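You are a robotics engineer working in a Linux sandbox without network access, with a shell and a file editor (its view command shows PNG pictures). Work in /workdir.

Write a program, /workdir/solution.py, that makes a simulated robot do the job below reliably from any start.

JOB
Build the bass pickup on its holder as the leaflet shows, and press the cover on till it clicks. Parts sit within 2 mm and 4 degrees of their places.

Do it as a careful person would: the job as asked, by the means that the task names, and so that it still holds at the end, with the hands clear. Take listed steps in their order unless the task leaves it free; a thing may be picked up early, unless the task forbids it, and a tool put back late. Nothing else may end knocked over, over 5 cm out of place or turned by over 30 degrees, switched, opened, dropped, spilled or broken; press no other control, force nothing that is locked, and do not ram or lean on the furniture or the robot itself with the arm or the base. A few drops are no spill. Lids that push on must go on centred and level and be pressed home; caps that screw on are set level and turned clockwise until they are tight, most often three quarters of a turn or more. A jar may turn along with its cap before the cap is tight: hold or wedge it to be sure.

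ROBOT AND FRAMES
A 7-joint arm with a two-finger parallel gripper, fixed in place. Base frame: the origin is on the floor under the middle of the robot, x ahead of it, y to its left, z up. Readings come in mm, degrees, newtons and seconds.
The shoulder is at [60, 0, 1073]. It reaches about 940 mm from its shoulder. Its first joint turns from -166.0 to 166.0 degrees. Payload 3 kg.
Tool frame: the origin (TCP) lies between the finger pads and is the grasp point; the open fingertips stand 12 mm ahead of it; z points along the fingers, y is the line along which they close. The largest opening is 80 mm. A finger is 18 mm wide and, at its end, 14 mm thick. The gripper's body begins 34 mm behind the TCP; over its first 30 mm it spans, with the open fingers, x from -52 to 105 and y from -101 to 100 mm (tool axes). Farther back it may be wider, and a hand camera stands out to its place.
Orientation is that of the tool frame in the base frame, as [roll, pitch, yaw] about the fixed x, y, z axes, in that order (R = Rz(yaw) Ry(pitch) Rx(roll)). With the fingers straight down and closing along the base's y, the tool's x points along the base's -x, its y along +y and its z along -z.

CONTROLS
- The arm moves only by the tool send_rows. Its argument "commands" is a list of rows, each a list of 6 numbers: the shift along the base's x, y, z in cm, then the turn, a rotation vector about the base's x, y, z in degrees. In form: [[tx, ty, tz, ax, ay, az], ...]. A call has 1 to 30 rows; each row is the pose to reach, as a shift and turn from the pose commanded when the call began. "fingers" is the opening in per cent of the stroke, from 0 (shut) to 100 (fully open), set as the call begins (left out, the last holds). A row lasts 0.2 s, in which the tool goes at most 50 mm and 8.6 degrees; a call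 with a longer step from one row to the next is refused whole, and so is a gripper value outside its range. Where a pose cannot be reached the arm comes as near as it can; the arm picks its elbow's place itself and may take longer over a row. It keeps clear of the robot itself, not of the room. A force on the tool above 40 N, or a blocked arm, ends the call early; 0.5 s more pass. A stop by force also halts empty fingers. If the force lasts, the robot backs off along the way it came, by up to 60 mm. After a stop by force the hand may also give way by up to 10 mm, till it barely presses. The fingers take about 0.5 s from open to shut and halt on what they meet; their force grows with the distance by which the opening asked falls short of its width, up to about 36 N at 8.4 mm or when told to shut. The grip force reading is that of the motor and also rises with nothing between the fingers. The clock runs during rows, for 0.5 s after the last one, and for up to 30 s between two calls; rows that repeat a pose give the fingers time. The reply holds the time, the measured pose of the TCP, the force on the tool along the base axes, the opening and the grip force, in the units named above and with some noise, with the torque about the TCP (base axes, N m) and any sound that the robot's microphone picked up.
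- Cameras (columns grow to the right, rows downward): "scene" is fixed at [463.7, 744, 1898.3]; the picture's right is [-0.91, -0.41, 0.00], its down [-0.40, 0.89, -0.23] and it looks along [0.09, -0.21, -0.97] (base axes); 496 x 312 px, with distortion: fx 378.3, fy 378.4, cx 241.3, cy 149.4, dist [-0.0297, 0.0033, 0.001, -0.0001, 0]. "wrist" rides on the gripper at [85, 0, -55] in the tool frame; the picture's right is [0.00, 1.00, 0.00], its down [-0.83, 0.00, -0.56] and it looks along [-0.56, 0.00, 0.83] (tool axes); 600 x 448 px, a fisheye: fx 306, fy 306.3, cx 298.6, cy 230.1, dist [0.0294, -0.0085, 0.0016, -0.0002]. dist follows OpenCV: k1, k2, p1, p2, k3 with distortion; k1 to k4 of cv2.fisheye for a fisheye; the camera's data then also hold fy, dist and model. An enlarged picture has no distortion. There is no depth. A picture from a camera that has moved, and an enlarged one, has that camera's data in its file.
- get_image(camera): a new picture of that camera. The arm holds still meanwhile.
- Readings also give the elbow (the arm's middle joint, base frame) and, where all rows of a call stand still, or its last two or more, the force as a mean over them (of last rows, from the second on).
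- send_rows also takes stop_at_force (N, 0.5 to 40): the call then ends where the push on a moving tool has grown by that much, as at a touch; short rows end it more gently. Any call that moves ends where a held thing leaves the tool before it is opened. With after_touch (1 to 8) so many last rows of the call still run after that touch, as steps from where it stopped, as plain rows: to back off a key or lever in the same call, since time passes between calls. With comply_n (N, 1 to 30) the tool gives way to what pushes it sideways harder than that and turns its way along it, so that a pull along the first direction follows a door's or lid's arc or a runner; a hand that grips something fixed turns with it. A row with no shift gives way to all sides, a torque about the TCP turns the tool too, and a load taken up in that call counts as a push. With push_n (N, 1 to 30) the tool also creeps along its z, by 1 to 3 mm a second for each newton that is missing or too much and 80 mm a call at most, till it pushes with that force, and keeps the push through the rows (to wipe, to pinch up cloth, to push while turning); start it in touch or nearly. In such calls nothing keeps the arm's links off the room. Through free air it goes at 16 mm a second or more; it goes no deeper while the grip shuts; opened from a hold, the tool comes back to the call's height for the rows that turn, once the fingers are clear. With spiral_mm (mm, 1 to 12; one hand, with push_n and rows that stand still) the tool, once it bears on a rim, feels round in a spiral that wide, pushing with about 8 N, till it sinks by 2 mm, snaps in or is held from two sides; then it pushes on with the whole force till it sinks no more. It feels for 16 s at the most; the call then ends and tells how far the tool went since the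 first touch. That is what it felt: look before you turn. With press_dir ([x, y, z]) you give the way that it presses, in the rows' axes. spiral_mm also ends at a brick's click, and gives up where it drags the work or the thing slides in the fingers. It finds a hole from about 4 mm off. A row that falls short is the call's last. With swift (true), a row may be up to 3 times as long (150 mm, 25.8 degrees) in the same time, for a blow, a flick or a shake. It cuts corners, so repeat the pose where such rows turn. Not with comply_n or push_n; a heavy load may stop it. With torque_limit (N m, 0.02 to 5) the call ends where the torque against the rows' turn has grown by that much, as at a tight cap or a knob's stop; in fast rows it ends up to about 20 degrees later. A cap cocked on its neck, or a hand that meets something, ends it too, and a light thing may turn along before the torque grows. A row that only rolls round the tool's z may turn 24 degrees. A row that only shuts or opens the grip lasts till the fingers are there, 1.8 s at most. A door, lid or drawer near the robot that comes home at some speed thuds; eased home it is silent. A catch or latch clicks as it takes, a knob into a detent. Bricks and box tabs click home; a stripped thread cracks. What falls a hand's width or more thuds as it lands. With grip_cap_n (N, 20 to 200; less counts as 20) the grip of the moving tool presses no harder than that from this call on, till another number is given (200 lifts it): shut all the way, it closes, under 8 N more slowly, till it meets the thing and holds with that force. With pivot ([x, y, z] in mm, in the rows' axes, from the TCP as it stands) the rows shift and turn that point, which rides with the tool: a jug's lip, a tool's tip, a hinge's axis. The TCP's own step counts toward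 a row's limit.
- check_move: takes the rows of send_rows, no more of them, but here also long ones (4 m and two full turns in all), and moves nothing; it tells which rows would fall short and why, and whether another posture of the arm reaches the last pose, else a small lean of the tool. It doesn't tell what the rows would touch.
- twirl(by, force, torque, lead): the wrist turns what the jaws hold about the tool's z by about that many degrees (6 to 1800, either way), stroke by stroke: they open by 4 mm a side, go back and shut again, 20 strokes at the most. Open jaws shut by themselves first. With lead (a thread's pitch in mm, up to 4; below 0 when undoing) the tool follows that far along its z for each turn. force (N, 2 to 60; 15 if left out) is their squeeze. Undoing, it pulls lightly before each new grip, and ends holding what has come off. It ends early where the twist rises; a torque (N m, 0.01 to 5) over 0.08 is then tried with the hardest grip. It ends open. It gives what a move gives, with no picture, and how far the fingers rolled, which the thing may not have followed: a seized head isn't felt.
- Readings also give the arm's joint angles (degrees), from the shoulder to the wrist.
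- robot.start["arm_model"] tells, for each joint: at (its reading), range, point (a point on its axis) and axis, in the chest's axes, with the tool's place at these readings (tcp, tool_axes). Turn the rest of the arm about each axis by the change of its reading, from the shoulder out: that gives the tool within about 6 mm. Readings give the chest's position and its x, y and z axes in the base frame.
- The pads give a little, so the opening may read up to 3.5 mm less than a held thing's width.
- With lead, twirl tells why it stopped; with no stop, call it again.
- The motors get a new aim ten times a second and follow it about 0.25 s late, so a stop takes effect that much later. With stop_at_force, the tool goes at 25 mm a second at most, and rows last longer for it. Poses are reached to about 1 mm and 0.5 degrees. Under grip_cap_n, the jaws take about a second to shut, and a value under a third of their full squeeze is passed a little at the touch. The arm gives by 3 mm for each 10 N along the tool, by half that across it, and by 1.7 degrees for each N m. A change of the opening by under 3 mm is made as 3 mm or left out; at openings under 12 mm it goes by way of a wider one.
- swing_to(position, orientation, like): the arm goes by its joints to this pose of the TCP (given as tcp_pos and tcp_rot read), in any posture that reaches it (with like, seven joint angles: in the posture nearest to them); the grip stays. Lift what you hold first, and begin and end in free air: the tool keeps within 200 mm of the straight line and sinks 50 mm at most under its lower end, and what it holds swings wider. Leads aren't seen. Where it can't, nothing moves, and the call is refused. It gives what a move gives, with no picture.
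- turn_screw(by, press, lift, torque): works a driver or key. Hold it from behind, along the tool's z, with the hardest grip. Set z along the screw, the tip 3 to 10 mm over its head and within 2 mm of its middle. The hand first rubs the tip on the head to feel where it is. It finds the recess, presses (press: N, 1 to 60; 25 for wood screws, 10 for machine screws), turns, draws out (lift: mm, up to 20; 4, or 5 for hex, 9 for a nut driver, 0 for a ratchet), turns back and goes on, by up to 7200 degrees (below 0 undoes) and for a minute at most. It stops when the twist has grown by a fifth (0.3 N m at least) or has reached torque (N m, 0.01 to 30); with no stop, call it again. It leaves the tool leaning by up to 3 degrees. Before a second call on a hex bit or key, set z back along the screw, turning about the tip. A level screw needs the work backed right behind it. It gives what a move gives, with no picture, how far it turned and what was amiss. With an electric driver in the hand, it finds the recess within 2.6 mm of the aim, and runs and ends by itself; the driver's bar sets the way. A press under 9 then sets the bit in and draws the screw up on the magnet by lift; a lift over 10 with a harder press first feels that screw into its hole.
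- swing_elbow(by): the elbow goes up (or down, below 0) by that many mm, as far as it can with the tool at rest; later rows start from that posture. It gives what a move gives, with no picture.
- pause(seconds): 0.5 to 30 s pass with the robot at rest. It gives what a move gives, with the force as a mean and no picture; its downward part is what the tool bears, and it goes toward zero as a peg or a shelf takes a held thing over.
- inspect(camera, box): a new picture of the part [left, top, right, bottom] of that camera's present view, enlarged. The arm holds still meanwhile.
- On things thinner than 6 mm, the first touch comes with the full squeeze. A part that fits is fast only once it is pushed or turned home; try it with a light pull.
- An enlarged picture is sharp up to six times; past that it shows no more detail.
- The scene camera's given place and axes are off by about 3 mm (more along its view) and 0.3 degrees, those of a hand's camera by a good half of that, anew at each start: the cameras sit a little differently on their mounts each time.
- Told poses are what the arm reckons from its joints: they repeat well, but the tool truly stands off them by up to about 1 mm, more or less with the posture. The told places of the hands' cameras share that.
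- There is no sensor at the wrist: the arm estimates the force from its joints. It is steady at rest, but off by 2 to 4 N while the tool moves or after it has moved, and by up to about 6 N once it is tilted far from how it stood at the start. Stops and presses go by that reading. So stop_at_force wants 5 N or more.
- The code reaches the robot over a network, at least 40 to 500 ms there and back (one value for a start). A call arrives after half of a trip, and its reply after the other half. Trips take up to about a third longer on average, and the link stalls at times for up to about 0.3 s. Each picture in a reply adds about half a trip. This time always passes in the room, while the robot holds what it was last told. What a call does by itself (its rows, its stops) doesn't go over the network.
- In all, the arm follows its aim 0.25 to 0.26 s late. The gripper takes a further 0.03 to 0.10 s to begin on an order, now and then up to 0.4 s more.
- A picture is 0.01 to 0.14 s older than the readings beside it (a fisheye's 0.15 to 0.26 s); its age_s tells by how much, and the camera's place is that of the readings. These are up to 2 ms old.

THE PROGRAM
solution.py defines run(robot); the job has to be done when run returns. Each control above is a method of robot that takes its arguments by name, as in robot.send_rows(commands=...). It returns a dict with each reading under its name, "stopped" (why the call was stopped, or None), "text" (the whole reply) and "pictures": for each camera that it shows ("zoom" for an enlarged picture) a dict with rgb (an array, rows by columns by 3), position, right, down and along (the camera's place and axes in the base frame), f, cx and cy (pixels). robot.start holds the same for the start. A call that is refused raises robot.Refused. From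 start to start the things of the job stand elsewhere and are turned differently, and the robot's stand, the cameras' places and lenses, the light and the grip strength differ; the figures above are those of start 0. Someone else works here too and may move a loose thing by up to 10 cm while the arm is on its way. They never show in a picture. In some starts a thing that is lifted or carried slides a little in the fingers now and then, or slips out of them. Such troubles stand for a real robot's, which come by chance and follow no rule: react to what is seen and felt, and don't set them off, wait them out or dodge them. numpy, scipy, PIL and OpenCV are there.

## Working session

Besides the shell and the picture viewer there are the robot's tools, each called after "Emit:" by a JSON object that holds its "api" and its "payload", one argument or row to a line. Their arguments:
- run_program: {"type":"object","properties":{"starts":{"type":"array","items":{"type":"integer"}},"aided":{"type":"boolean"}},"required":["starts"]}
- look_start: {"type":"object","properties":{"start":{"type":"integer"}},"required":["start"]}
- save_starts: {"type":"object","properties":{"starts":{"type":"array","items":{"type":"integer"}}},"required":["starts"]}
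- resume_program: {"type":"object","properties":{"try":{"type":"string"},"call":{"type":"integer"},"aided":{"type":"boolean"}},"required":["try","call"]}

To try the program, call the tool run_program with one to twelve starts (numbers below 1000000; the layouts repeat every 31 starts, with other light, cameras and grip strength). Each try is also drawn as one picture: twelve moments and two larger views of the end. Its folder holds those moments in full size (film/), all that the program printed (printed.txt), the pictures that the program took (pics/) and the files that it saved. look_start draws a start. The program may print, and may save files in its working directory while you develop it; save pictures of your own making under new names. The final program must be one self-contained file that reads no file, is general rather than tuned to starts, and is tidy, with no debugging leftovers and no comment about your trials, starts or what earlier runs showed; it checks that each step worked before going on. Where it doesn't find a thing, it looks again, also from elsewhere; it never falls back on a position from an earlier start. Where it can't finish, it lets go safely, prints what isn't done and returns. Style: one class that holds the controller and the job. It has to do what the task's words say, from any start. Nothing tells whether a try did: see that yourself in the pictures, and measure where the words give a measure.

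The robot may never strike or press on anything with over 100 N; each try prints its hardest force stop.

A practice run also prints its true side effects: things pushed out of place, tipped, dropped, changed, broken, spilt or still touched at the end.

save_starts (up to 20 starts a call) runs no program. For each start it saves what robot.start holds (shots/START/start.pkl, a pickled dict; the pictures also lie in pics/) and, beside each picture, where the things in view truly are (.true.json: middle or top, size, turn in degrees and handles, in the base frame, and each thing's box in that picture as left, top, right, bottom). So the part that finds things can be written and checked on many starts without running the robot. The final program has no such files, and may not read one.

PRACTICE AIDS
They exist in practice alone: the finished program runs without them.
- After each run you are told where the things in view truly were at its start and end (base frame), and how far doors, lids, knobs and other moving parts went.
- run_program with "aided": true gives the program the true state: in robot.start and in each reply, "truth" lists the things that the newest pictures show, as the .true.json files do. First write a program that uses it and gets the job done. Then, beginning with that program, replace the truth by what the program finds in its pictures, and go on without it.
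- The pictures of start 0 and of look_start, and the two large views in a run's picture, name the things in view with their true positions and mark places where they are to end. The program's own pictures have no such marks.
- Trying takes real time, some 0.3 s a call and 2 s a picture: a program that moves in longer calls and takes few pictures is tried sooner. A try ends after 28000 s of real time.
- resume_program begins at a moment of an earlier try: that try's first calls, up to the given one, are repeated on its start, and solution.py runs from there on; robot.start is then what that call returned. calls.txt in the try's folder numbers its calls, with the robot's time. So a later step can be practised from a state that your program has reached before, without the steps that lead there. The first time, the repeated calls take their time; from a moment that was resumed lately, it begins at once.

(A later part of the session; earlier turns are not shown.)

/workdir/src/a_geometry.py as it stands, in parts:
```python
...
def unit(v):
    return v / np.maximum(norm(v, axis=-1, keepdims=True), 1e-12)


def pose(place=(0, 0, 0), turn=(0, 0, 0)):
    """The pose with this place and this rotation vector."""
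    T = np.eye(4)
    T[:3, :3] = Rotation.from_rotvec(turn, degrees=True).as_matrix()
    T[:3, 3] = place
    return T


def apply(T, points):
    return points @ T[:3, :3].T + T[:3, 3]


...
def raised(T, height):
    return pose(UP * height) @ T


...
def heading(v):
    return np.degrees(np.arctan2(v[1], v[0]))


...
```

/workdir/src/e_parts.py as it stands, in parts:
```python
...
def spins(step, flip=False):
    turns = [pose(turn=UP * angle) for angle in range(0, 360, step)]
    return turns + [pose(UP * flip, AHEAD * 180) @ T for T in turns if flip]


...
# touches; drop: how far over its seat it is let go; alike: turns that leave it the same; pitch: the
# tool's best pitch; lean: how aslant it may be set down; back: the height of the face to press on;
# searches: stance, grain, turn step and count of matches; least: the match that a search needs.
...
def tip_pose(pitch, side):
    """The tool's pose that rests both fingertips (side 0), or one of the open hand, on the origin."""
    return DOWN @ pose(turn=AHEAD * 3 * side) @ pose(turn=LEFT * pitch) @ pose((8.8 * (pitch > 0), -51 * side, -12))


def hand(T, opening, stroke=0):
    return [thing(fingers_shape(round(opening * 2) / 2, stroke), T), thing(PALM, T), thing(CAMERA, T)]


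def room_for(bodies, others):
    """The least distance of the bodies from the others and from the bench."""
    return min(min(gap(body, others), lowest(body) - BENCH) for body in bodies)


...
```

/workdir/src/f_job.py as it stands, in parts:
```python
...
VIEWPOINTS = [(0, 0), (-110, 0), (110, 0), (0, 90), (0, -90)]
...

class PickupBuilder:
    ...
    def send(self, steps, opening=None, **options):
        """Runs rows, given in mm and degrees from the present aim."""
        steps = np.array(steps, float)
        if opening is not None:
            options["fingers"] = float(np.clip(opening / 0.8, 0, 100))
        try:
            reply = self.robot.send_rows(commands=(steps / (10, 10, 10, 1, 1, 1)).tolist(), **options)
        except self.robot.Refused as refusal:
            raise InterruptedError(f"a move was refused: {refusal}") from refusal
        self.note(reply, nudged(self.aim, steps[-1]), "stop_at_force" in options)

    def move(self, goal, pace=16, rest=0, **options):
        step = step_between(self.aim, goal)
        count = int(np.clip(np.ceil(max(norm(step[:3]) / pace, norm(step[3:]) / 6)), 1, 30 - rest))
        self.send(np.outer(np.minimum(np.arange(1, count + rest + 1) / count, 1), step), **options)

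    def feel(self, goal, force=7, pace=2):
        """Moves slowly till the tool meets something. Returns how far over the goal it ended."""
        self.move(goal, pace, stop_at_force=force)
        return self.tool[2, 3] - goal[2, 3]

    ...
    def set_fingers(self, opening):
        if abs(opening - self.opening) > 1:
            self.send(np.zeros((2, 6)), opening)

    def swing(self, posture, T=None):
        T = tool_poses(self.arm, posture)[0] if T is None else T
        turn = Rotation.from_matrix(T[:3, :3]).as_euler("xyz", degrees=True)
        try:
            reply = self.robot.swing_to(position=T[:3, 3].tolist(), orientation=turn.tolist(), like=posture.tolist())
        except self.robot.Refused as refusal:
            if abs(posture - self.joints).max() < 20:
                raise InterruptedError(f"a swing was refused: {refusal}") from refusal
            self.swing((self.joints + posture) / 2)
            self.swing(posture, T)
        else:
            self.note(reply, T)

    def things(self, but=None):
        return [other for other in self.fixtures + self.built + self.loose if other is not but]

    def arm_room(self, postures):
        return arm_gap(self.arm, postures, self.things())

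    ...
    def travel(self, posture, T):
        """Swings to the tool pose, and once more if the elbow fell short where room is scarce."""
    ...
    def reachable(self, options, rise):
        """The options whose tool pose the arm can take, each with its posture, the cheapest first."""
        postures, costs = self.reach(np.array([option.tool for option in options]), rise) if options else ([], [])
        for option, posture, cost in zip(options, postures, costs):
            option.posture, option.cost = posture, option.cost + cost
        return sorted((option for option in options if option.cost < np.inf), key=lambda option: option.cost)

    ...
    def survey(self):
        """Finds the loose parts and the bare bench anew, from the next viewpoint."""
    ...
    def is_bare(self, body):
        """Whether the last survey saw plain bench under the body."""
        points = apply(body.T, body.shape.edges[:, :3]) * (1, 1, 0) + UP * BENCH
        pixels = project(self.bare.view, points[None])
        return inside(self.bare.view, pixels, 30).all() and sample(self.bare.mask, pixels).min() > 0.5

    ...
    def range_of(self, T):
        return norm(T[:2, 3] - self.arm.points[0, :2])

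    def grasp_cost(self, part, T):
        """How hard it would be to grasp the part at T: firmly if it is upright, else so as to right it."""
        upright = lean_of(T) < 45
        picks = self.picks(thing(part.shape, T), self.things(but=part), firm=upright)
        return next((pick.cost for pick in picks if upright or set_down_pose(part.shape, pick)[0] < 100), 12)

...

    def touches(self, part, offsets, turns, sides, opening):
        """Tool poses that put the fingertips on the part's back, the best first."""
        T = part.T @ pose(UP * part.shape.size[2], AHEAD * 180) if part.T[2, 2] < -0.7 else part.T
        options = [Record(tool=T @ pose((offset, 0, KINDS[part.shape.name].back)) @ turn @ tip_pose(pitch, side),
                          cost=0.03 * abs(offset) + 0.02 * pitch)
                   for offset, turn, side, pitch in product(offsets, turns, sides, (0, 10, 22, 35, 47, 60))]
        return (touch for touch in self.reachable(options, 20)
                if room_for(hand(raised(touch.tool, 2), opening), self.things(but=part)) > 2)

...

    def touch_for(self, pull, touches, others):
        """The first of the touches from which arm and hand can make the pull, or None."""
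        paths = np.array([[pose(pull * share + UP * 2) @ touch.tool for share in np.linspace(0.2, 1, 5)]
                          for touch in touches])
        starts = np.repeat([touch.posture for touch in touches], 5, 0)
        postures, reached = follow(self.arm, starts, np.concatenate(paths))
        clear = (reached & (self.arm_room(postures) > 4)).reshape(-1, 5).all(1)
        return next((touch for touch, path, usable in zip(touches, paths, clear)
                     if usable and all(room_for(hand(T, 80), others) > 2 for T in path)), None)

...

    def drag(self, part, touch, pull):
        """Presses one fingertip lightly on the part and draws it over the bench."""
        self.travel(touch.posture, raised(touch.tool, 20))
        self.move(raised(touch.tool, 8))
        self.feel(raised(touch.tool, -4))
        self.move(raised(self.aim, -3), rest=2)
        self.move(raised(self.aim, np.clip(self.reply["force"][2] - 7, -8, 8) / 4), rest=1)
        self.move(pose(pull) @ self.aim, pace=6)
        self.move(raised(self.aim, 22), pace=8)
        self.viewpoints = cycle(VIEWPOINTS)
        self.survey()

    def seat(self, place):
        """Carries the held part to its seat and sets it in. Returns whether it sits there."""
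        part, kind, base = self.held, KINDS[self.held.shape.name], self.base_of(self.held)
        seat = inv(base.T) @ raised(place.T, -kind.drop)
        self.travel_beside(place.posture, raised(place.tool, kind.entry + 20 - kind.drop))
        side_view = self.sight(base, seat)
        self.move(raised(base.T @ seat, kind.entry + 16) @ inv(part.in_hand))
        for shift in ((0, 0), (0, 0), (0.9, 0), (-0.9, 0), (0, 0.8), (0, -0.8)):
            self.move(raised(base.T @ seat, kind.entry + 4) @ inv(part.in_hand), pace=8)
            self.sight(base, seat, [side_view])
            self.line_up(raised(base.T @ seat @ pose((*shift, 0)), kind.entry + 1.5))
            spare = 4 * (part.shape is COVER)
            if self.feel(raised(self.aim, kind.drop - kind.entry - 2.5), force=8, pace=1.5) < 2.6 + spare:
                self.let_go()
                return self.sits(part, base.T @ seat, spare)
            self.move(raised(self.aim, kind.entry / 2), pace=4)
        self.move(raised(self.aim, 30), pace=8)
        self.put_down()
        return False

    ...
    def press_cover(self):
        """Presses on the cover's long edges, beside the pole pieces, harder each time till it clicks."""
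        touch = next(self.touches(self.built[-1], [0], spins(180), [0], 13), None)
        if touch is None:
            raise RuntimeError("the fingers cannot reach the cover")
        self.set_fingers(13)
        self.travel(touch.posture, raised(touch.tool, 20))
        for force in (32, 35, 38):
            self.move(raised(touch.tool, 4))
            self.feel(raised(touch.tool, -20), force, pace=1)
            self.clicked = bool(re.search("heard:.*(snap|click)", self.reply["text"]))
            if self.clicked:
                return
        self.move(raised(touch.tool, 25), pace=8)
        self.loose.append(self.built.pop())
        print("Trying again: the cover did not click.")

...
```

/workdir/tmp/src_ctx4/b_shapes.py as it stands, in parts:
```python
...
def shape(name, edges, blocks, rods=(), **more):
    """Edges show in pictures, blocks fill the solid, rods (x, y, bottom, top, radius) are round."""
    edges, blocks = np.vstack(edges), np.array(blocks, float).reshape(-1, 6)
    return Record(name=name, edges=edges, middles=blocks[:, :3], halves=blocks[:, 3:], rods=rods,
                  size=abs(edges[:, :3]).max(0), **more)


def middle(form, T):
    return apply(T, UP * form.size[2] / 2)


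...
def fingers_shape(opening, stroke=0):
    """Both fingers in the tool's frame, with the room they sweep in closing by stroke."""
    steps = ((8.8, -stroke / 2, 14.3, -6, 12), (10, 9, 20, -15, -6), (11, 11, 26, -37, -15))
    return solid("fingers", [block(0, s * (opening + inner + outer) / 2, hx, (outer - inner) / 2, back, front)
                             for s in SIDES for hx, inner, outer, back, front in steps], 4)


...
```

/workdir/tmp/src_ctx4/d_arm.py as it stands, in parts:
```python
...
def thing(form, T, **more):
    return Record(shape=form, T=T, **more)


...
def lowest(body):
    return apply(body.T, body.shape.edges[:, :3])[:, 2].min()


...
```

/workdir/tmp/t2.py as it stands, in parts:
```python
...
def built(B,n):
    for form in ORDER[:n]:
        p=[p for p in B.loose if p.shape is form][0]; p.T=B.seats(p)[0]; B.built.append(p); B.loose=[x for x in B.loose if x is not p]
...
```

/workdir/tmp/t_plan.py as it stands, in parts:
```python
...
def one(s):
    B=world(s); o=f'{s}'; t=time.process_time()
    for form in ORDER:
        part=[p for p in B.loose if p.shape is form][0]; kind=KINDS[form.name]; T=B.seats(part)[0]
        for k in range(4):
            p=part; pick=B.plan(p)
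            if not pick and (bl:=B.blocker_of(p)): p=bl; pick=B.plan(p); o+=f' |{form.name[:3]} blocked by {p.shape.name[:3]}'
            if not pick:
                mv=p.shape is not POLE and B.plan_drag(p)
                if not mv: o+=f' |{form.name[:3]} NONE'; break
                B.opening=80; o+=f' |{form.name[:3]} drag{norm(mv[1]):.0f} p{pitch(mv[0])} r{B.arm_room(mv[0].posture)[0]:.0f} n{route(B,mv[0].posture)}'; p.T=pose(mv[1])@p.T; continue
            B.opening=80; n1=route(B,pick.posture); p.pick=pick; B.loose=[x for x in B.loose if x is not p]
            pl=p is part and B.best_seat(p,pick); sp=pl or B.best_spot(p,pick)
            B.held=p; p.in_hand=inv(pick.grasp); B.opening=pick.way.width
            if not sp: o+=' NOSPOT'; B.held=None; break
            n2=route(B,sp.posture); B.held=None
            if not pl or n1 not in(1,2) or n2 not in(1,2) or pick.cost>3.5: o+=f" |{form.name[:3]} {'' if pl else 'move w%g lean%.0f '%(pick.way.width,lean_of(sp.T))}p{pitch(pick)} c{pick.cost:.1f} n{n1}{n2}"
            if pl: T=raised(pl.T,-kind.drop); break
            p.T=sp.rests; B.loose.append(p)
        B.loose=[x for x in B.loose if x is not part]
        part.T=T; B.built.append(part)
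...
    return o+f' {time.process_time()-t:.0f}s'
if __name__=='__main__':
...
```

```bash
cd /workdir/runs && for s in 68 73 81 89; do echo == $s; grep -A14 '!! drag' 019_start$s/log.txt | grep -v 'swing' | cut -c1-150 | grep -v '^--$' | grep -E 'drag|stop|feel|sent|survey'; done; grep -B3 -A3 refused 019_start70/log.txt | cut -c1-200
```

```text
== 68
108 !! drag coil [-166.3  -35.3    0. ] p 0
126    sent [  0.   0. -12.] err [-0.6 -0.2  0. ] q [ 47  48  -1  66   4  68 -25] room 22 F [ 0.  -0.5  0.2]
128    sent [  0.   0. -12.] err [-0.   0.5  2.7] q [ 48  48  -1  66   3  66 -24] room 18 F [-2.  -2.1  4.3]
128   feel left 2.7 F [-2.  -2.1  4.3]
129    sent [ 0.  0. -3.] err [0.4 0.8 5.3] q [ 48  48  -1  66   3  66 -24] room 19 F [-1.7 -1.5  7.3]
130    sent [0.  0.  0.1] err [0.4 0.8 5.2] q [ 48  48  -1  66   3  66 -24] room 19 F [-1.7 -1.7  7.2]
136    sent [-166.3  -35.3    0. ] err [2.6 1.  5.6] q [ 54  24   2 108   2  49 -16] room 50 F [ 0.7 -0.5  9. ]
147 survey v18 cove[599.2 691.4 900.0 h137.4 t0.0]0.56 pole[354.6 557.1 900.0 h0.0 t0.0]0.65 pole[373.5 707.7 900.0 h-0.0 t0.0]0.61 pole[260.1 522.2 9
408 !! drag cover [ -65.  -112.6    0. ] p 47
428    sent [  0.   0. -12.] err [0.2 0.3 0. ] q [  94   86  -82   61   45   53 -127] room 11 F [ 2.  -1.6  0.8]
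428   stop [591.1 641.3 940.7] F [ 1.6 -1.1  3.3] w 80.1 row 6: the force on the tool changed by as much as was asked
429    sent [  0.   0. -12.] err [0. 0. 0.] q [  94   87  -81   62   44   52 -126] room 9 F [ 1.6 -1.1  3.3]
429   feel left 4.3 F [ 1.6 -1.1  3.3]
431    sent [ 0.  0. -3.] err [ 0.  -0.3  2.5] q [  94   87  -81   62   44   52 -126] room 9 F [ 1.7 -0.4  5.8]
432    sent [ 0.   0.  -0.3] err [ 0.  -0.3  2.8] q [  94   87  -81   62   44   52 -126] room 9 F [ 1.7 -0.4  5.8]
436    sent [ -65.  -112.6    0. ] err [ 0.3 -0.7 -0.2] q [ 117   78  -77  104   48   35 -138] room 24 F [ 1.4 -0.5  0.4]
449 survey v51 
== 73
335 !! drag cover [-105.2  -76.4    0. ] p 47
361    sent [  0.   0. -12.] err [-0.  -0.5 -0. ] q [  75   87  -82   53   41   58 -120] room 24 F [2.4 1.  0.7]
361   stop [736.7 498.1 941.1] F [1.5 0.1 1.4] w 79.8 row 6: the force on the tool changed by as much as was asked
364    sent [  0.   0. -12.] err [0. 0. 0.] q [  75   86  -79   53   38   57 -119] room 16 F [1.5 0.1 1.4]
364   feel left 5.5 F [1.5 0.1 1.4]
365    sent [ 0.  0. -3.] err [-0.7  0.6  2.3] q [  75   86  -79   54   38   56 -119] room 15 F [ 0.7 -0.7  5.9]
366    sent [ 0.   0.  -0.3] err [-0.6  0.8  2.5] q [  75   86  -79   54   38   56 -118] room 15 F [ 0.6 -0.6  5.9]
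371    sent [-105.2  -76.4    0. ] err [-0.7  0.5 -0.3] q [ 103   79  -78  100   43   41 -130] room 27 F [ 2.3 -0.5  0.3]
383 survey v43 
== 81
186 !! drag coil [-27.5 -47.6   0. ] p 35
202    sent [  0.   0. -12.] err [-0.1  0.   0.2] q [  50   46    0   76  -42   43 -106] room 20 F [-1.8  0.5  1.1]
204    sent [  0.   0. -12.] err [-0.2  0.4  2.5] q [  50   47    0   76  -42   41 -105] room 16 F [-0.6 -1.   3.5]
204   feel left 2.5 F [-0.6 -1.   3.5]
205    sent [ 0.  0. -3.] err [-0.1  0.7  5.1] q [  50   47    0   76  -42   41 -105] room 15 F [-0.9 -2.4  6. ]
207    sent [ 0.   0.  -0.2] err [-0.1  0.7  5.3] q [  50   47    0   76  -42   41 -105] room 15 F [-0.9 -2.3  5.9]
210    sent [-27.5 -47.6   0. ] err [-0.2  1.7  5. ] q [ 50  37  -2  93 -47  34 -99] room 9 F [0.8 3.  5.5]
211    sent [ 0.  0. 22.] err [-0.1 -0.1 -0.3] q [  49   35   -1   93  -46   37 -102] room 15 F [-1.6  0.3 -2.2]
222 survey v21 cove[527.6 594.2 900.0 h100.5 t0.0]0.59 pole[453.2 563.8 900.0 h-0.0 t0.0]0.68 pole[575.5 569.7 900.0 h0.0 t0.0]0.65 pole[560.1 485.3 9
== 89
201 !! drag coil [-105.2  -76.4    0. ] p 35
224   stop [724.  539.6 932.2] F [-0.4  1.3  1.3] w 80.0 row 6: the force on the tool changed by as much as was asked
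227   feel left 5.8 F [-0.4  1.3  1.3]
230    sent [ 0.   0.  -0.5] err [-0.2  0.3  3.2] q [  78   80  -72   62   65   44 -163] room 40 F [0.  1.5 5.5]
235    sent [-105.2  -76.4    0. ] err [1.  1.1 3. ] q [ 101   68  -71  101   73   33 -180] room 50 F [0.2 2.3 9. ]
253 survey v21 cove[768.7 595.1 900.0 h144.7 t0.1]0.59 pole[381.0 554.4 909.0 h0.0 t0.0]0.66 pole[398.5 379.1 900.0 h-0.0 t0.0]0.57 pole[395.2 591.8 9
269   feel left 0.2 F [-0.5  1.4 -1.5]
644 !! drag cover [-105.2  -76.4    0. ] p 47
667    sent [  0.   0. -12.] err [ 0.3 -0.5 -0.2] q [  74   84  -72   54   59   34 -162] room 14 F [1.  1.3 3.4]
669    sent [  0.   0. -12.] err [0.2 0.3 4.3] q [  73   85  -72   54   59   33 -162] room 10 F [1.4 3.9 6.3]
669   feel left 4.3 F [1.4 3.9 6.3]
670    sent [ 0.  0. -3.] err [0.7 0.5 6.8] q [  73   85  -72   54   59   32 -162] room 9 F [ 1.5  4.2 12.1]
672    sent [0.  0.  1.3] err [0.1 0.6 5.7] q [  73   85  -72   54   59   32 -162] room 9 F [ 1.2  4.4 10.9]
677    sent [-105.2  -76.4    0. ] err [-0.2 -0.2  0.1] q [  98   70  -66   96   72   18 -185] room 23 F [1.1 3.  3.2]
696 survey v57 
222 -- advance 3
222 plan st10 pole piece ('[335.7 545.7 934.5 h-0.1 t152.0]', 'w', 9.5, 'p', 28, 1.0, 19.5)
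229   swing [395.3 546.8 972.2 h0.5 t156.3] [ 131   64  -83  110   55   54 -149] off [-1.  2.] room [50. 50.]
229 !! Trying again: a swing was refused: it found no way there; nothing moved.
238   swing [509.4 503.8 1266.9 h104.9 t160.0] [ 88  31 -68  69  48  93 105] off [-2.  4.] room [50. 50.]
246 survey v26 cove[638.7 491.6 900.0 h157.4 t0.0]0.55 pole[337.3 545.5 909.0 h-0.0 t0.0]0.68 pole[295.1 536.5 909.0 h-0.0 t0.0]0.64 pole[292.3 443.6 900.0 h0.0 t0.0]0.53 pole[371.9 541.1 904.7 h-179.
246 -- advance 3
```

```bash
cd /workdir/runs && grep -h 'fit#' 019_start*/log.txt | grep ' E ' | python -c "
import sys,re,numpy as np,collections
D=collections.defaultdict(list)
for l in sys.stdin:
    w=l.split(); e=np.array(re.findall(r'-?\d+\.?\d*',l.split(' E ')[1]),float); sc=float(re.search(r'\] (\d\.\d\d) \[',l).group(1))
    D[w[2],w[3]].append(np.r_[e,sc])
for k,v in sorted(D.items()):
    v=np.array(v); ok=np.abs(v[:,:3]).max(1)<8; v=v[ok]; print(k,len(v),(~ok).sum(),'mean',v.mean(0).round(2),'sd',v.std(0).round(2),'max',abs(v[:,:3]).max(0),'minscore',v[:,3].min())
"; grep -h lined 019_start*/log.txt | awk '{print $NF}' | sort -n | uniq -c
```

```text
('_fit', 'base') 26 0 mean [-0.41  0.23  0.06  0.58] sd [0.24 0.41 0.68 0.07] max [1.  1.  1.3] minscore 0.43
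('_fit', 'coil') 54 0 mean [-0.08  0.11  0.69  0.59] sd [0.52 0.53 0.64 0.06] max [1.3 1.  2. ] minscore 0.44
('held', 'base') 13 0 mean [-0.11  0.18  0.15  0.5 ] sd [0.49 0.45 0.73 0.04] max [1.  0.9 1.4] minscore 0.43
('held', 'coil') 14 0 mean [-0.02  0.27  0.24  0.55] sd [0.99 0.39 0.9  0.07] max [1.8 1.1 1.8] minscore 0.42
('held', 'cove') 6 0 mean [ 0.12  0.13 -0.18  0.45] sd [0.91 0.3  0.83 0.1 ] max [1.4 0.5 1.3] minscore 0.36
('held', 'magn') 14 0 mean [-0.44  0.15 -0.1   0.77] sd [0.47 0.41 0.49 0.06] max [1.2 1.1 1.2] minscore 0.64
('held', 'pole') 52 0 mean [-0.2   0.06  0.26  0.81] sd [0.5  0.4  0.72 0.1 ] max [1.  0.9 1.5] minscore 0.25
('rest', 'base') 21 0 mean [-0.22  0.29 -0.24  0.51] sd [0.61 0.4  0.84 0.06] max [1.9 1.2 2.1] minscore 0.38
('rest', 'coil') 21 0 mean [-0.53  0.34  0.19  0.53] sd [0.48 0.5  0.88 0.08] max [1.5 1.5 2.3] minscore 0.36
('rest', 'cove') 12 0 mean [-0.    0.43 -0.65  0.51] sd [0.66 0.45 0.86 0.1 ] max [1.5 1.1 1.8] minscore 0.35
('rest', 'magn') 22 0 mean [-0.39  0.15  0.25  0.7 ] sd [0.34 0.47 0.69 0.08] max [1.  1.1 2.2] minscore 0.5
('rest', 'pole') 81 0 mean [-0.05  0.11  0.55  0.74] sd [0.56 0.46 0.7  0.09] max [1.4 1.3 2.4] minscore 0.55
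     18 1
      6 2
     12 3
      2 4
      3 5
      1 6
      5 7
```

```bash
cd /workdir && python - <<'E'
p='src/f_job.py'; s=open(p).read()
a=s.index('    def touches(self'); b=s.index('    def touch_for(self')
s=s[:a]+'''    def hooks(self, part, side):
        """Tool poses that put one finger of the open hand just behind a side of the part, the best first.

        The side is a level frame on the bench below the part's middle, with its x pointing out of that side.
        """
        depth, length, top = apply(inv(side) @ part.T, part.shape.edges[:, :3]).max(0)
        height, options = max(top - 6, lowest(part) - BENCH + 1.5), []
        for turn, pitch, finger in product(spins(12), (0, 20, 35, 47, 60), SIDES):
            stance = turn @ tip_pose(pitch, finger)
            points = apply(stance, fingers_shape(80).edges[:, :3])
            tip = points[(points[:, 2] < 8) & (norm(points, axis=1) < 40)]
            for offset in np.array([0, -0.35, 0.35, -0.7, 0.7]) * max(0, length - 8):
                place = depth + 1.5 - tip[:, 0].min(), offset - tip[:, 1].mean(), height
                options.append(Record(tool=side @ pose(place) @ stance, cost=0.1 * (abs(offset) + depth) + 0.02 * pitch))
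        return (hook for hook in self.reachable(options, 20) if room_for(hand(hook.tool, 80), self.things()) > 0.5)

    def plan_drag(self, part):
        """A hook and a pull that bring the part within the hand's reach, or nearer to it."""
        others, drags = self.things(but=part), []
        least = min(6, gap(thing(part.shape, raised(part.T, 2)), others) - 1)
        for turn in spins(90):
            side = pose((*middle(part.shape, part.T)[:2], BENCH), UP * heading(part.T[:3, 0])) @ turn
            nearer = self.range_of(side @ pose(AHEAD * -50)) < self.range_of(side) + 15
            hooks = list(islice(self.hooks(part, side), 40)) if nearer else []
            for pull in PULLS @ side[:3, :3].T if hooks else ():
                path = [thing(part.shape, pose(pull * share + UP * 2) @ part.T) for share in np.linspace(0.1, 1, 10)]
                if min(gap(body, others) for body in path) < least or not self.is_bare(path[-1]):
                    continue
                if hook := self.hook_for(pull, hooks, others):
                    cost = self.grasp_cost(part, pose(pull) @ part.T) + 0.3 * hook.cost
                    drags.append((cost + 0.02 * self.range_of(path[-1].T), len(drags), hook, pull))
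        return min(drags)[2:] if drags else None

'''+s[b:]
s=s.replace('''    def touch_for(self, pull, touches, others):
        """The first of the touches from which arm and hand can make the pull, or None."""
        paths = np.array([[pose(pull * share + UP * 2) @ touch.tool for share in np.linspace(0.2, 1, 5)]
                          for touch in touches])
        starts = np.repeat([touch.posture for touch in touches], 5, 0)
''','''    def hook_for(self, pull, hooks, others):
        """The first of the hooks from which arm and hand can make the pull, or None."""
        paths = np.array([[pose(pull * share) @ hook.tool for share in np.linspace(0.2, 1, 5)] for hook in hooks])
        starts = np.repeat([hook.posture for hook in hooks], 5, 0)
''').replace('''        return next((touch for touch, path, usable in zip(touches, paths, clear)
                     if usable and all(room_for(hand(T, 80), others) > 2 for T in path)), None)''','''        return next((hook for hook, path, usable in zip(hooks, paths, clear)
                     if usable and all(room_for(hand(T, 80), others) > 1 for T in path)), None)''')
s=s.replace("PULLS = [apply(turn, AHEAD * length) for turn in spins(24) for length in (25, 55, 90, 130, 170)]","PULLS = np.array([pose(turn=UP * angle)[:3, 0] * -length\n                  for angle in (0, -12, 12, -24, 24) for length in (25, 50, 80, 110)])")
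a=s.index('    def drag(self'); b=s.index('    def seat(self')
s=s[:a]+'''    def drag(self, part, hook, pull):
        """Lowers one finger behind the part and draws it over the bench."""
        self.travel(hook.posture, raised(hook.tool, 20))
        if self.feel(hook.tool) < 3:
            self.feel(pose(pull) @ hook.tool, force=10, pace=5)
            self.move(pose(unit(pull) * -4) @ self.aim)
        self.move(raised(self.aim, 20), pace=8)
        self.viewpoints = cycle(VIEWPOINTS)
        self.survey()

'''+s[b:]
a=s.index('        touch = next(self.touches(self.built'); b=s.index('        self.set_fingers(13)')
s=s[:a]+'''        back = raised(self.built[-1].T, COVER.size[2])
        touches = self.reachable([Record(tool=back @ turn @ tip_pose(pitch, 0), cost=0.02 * pitch)
                                  for turn, pitch in product(spins(180), (0, 10, 20, 30))], 20)
        if not touches:
            raise RuntimeError("the fingers cannot reach the cover")
        touch = touches[0]
'''+s[b:]
s=s.replace('''            if abs(posture - self.joints).max() < 20:
                raise InterruptedError(f"a swing was refused: {refusal}") from refusal
            self.swing((self.joints + posture) / 2)
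            self.swing(posture, T)
''','''            if abs(posture - self.joints).max() < 20:
                self.move(T, rest=1)
            else:
                self.swing((self.joints + posture) / 2)
                self.swing(posture, T)
''').replace('''        except self.robot.Refused as refusal:
            if abs(posture''','''        except self.robot.Refused:
            if abs(posture''')
open(p,'w').write(s)
p='src/e_parts.py'; s=open(p).read()
s=re.sub(r", back=[\w.]+,","," ,s) if (re:=__import__('re')) else s
s=s.replace("; back: the height of the face to press on;",";")
open(p,'w').write(s)
p='tmp/t_plan.py'; s=open(p).read()
s=s.replace("    if not next(B.touches(B.built[-1],[0],spins(180),[0],13),None): o+=' NOPRESS'\n","").replace("r{B.arm_room(mv[0].posture)[0]:.0f}","r{B.arm_room(mv[0].posture)[0]:.0f} c{mv[0].cost:.1f}")
open(p,'w').write(s)
E
cd tmp; time python t_plan.py 6 19 27 25 11 12 14 0 7 29
```

```text
6 |coi drag80 p0 r18 c3.9 n2 |cov drag110 p35 r14 c8.2 n1 |cov drag110 p35 r14 c8.9 n2 73s
19 |mag move w64 lean0 p36 c7.2 n31 |coi NONE 33s
27 |mag move w64 lean0 p20 c0.7 n11 |coi drag110 p35 r44 c3.6 n2 |pol move w9.5 lean90 p28 c0.9 n21 |pol move w9.5 lean11 p-27 c3.8 n22 |cov drag50 p47 r28 c7.8 n2 |cov NONE 84s
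25 |mag move w12.5 lean0 p20 c1.4 n11 |coi NONE 27s
11 |cov drag110 p47 r15 c11.2 n3 38s
12 |cov drag110 p35 r12 c5.9 n2 40s
14 |cov drag110 p47 r31 c7.6 n3 30s
0 |coi drag110 p0 r10 c8.5 n3 34s
7 |cov drag80 p0 r50 c5.4 n1 34s
29 |cov drag80 p20 r48 c3.3 n2 32s
real	3m46.198s
user	7m6.408s
sys	0m3.046s
```

```bash
cd /workdir && python - <<'E'
p='src/f_job.py'; s=open(p).read()
a=s.index('    def hooks(self'); b=s.index('    def plan_drag(self')
s=s[:a]+'''    def hooks(self, part, side):
        """Ways to draw the part with one finger of the open hand, the best first.

        The finger goes just behind the part, or presses on it far enough back not to tip it.
        The side is a frame on the bench below the part's middle, with its x pointing to the back.
        """
        depth, length, top = apply(inv(side) @ part.T, part.shape.edges[:, :3]).max(0)
        offsets, options = np.array([0, -0.4, 0.4, -0.8, 0.8]) * length if length > depth else [0], []
        for turn, pitch, finger in product(spins(12), (0, 20, 35, 47, 60), SIDES):
            stance = turn @ tip_pose(pitch, finger)
            points = apply(stance, fingers_shape(80).edges[:, :3])
            tip = points[(points[:, 2] < 8) & (norm(points, axis=1) < 40)]
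            for offset in offsets:
                behind = depth + 1.5 - tip[:, 0].min(), offset - tip[:, 1].mean(), max(top - 6, 1.5)
                on_top = max(1.1 * top - depth, -0.7 * depth), offset, top
                cost = 0.02 * pitch + 0.05 * abs(offset)
                options += [Record(tool=side @ pose(behind) @ stance, press=0, cost=cost + 0.1 * depth),
                            Record(tool=side @ pose(on_top) @ stance, press=5, cost=cost + 0.2 * top)]
        return (hook for hook in self.reachable(options, 20)
                if room_for(hand(raised(hook.tool, hook.press), 80), self.things()) > 0.5)

'''+s[b:]
s=s.replace("for angle in (0, -12, 12, -24, 24) for length in (25, 50, 80, 110)])","for angle in (0, -16, 16, -32, 32) for length in (25, 50, 80, 120)])")
s=s.replace('''        """Lowers one finger behind the part and draws it over the bench."""
        self.travel(hook.posture, raised(hook.tool, 20))
        if self.feel(hook.tool) < 3:
            self.feel(pose(pull) @ hook.tool, force=10, pace=5)
            self.move(pose(unit(pull) * -4) @ self.aim)
        self.move(raised(self.aim, 20), pace=8)
''','''        """Draws the part over the bench with one finger."""
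        self.travel(hook.posture, raised(hook.tool, 20))
        self.feel(raised(hook.tool, -hook.press), force=18)
        if not self.reply["stopped"]:
            self.feel(pose(pull) @ self.aim, force=18, pace=5)
        self.move(raised(self.aim, 25), pace=6)
''')
open(p,'w').write(s)
p='tmp/t_plan.py'; s=open(p).read()
s=s.replace("drag{norm(mv[1]):.0f}","{'top' if mv[0].press else 'hook'}{norm(mv[1]):.0f}")
open(p,'w').write(s)
E
cd tmp; time python t_plan.py 6 19 27 25 11 12 14 0 7 29
```

```text
6 |coi hook120 p20 r26 c4.1 n2 |cov top120 p47 r12 c9.4 n1 |cov p10 c2.2 n32 42s
19 |mag move w64 lean0 p36 c7.2 n31 |coi top50 p35 r21 c6.3 n2 |coi p-20 c5.7 n21 30s
27 |mag move w64 lean0 p20 c0.7 n11 |coi hook120 p35 r44 c3.5 n2 |pol move w9.5 lean90 p28 c0.9 n21 |pol move w9.5 lean11 p-27 c3.8 n22 |cov top80 p60 r24 c8.7 n2 |cov hook120 p35 r29 c4.2 n2 77s
25 |mag move w12.5 lean0 p20 c1.4 n11 |coi top50 p47 r7 c11.0 n2 |coi p43 c4.8 n11 25s
11 |cov top120 p47 r22 c8.4 n3 29s
12 |cov hook120 p35 r25 c6.2 n3 32s
14 |cov top120 p35 r18 c7.9 n2 27s
0 |coi top80 p20 r50 c3.9 n2 24s
7 |cov hook80 p0 r50 c5.4 n1 29s
29 |cov hook80 p20 r48 c3.3 n2 29s
real	3m4.940s
user	5m45.744s
sys	0m3.700s
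```

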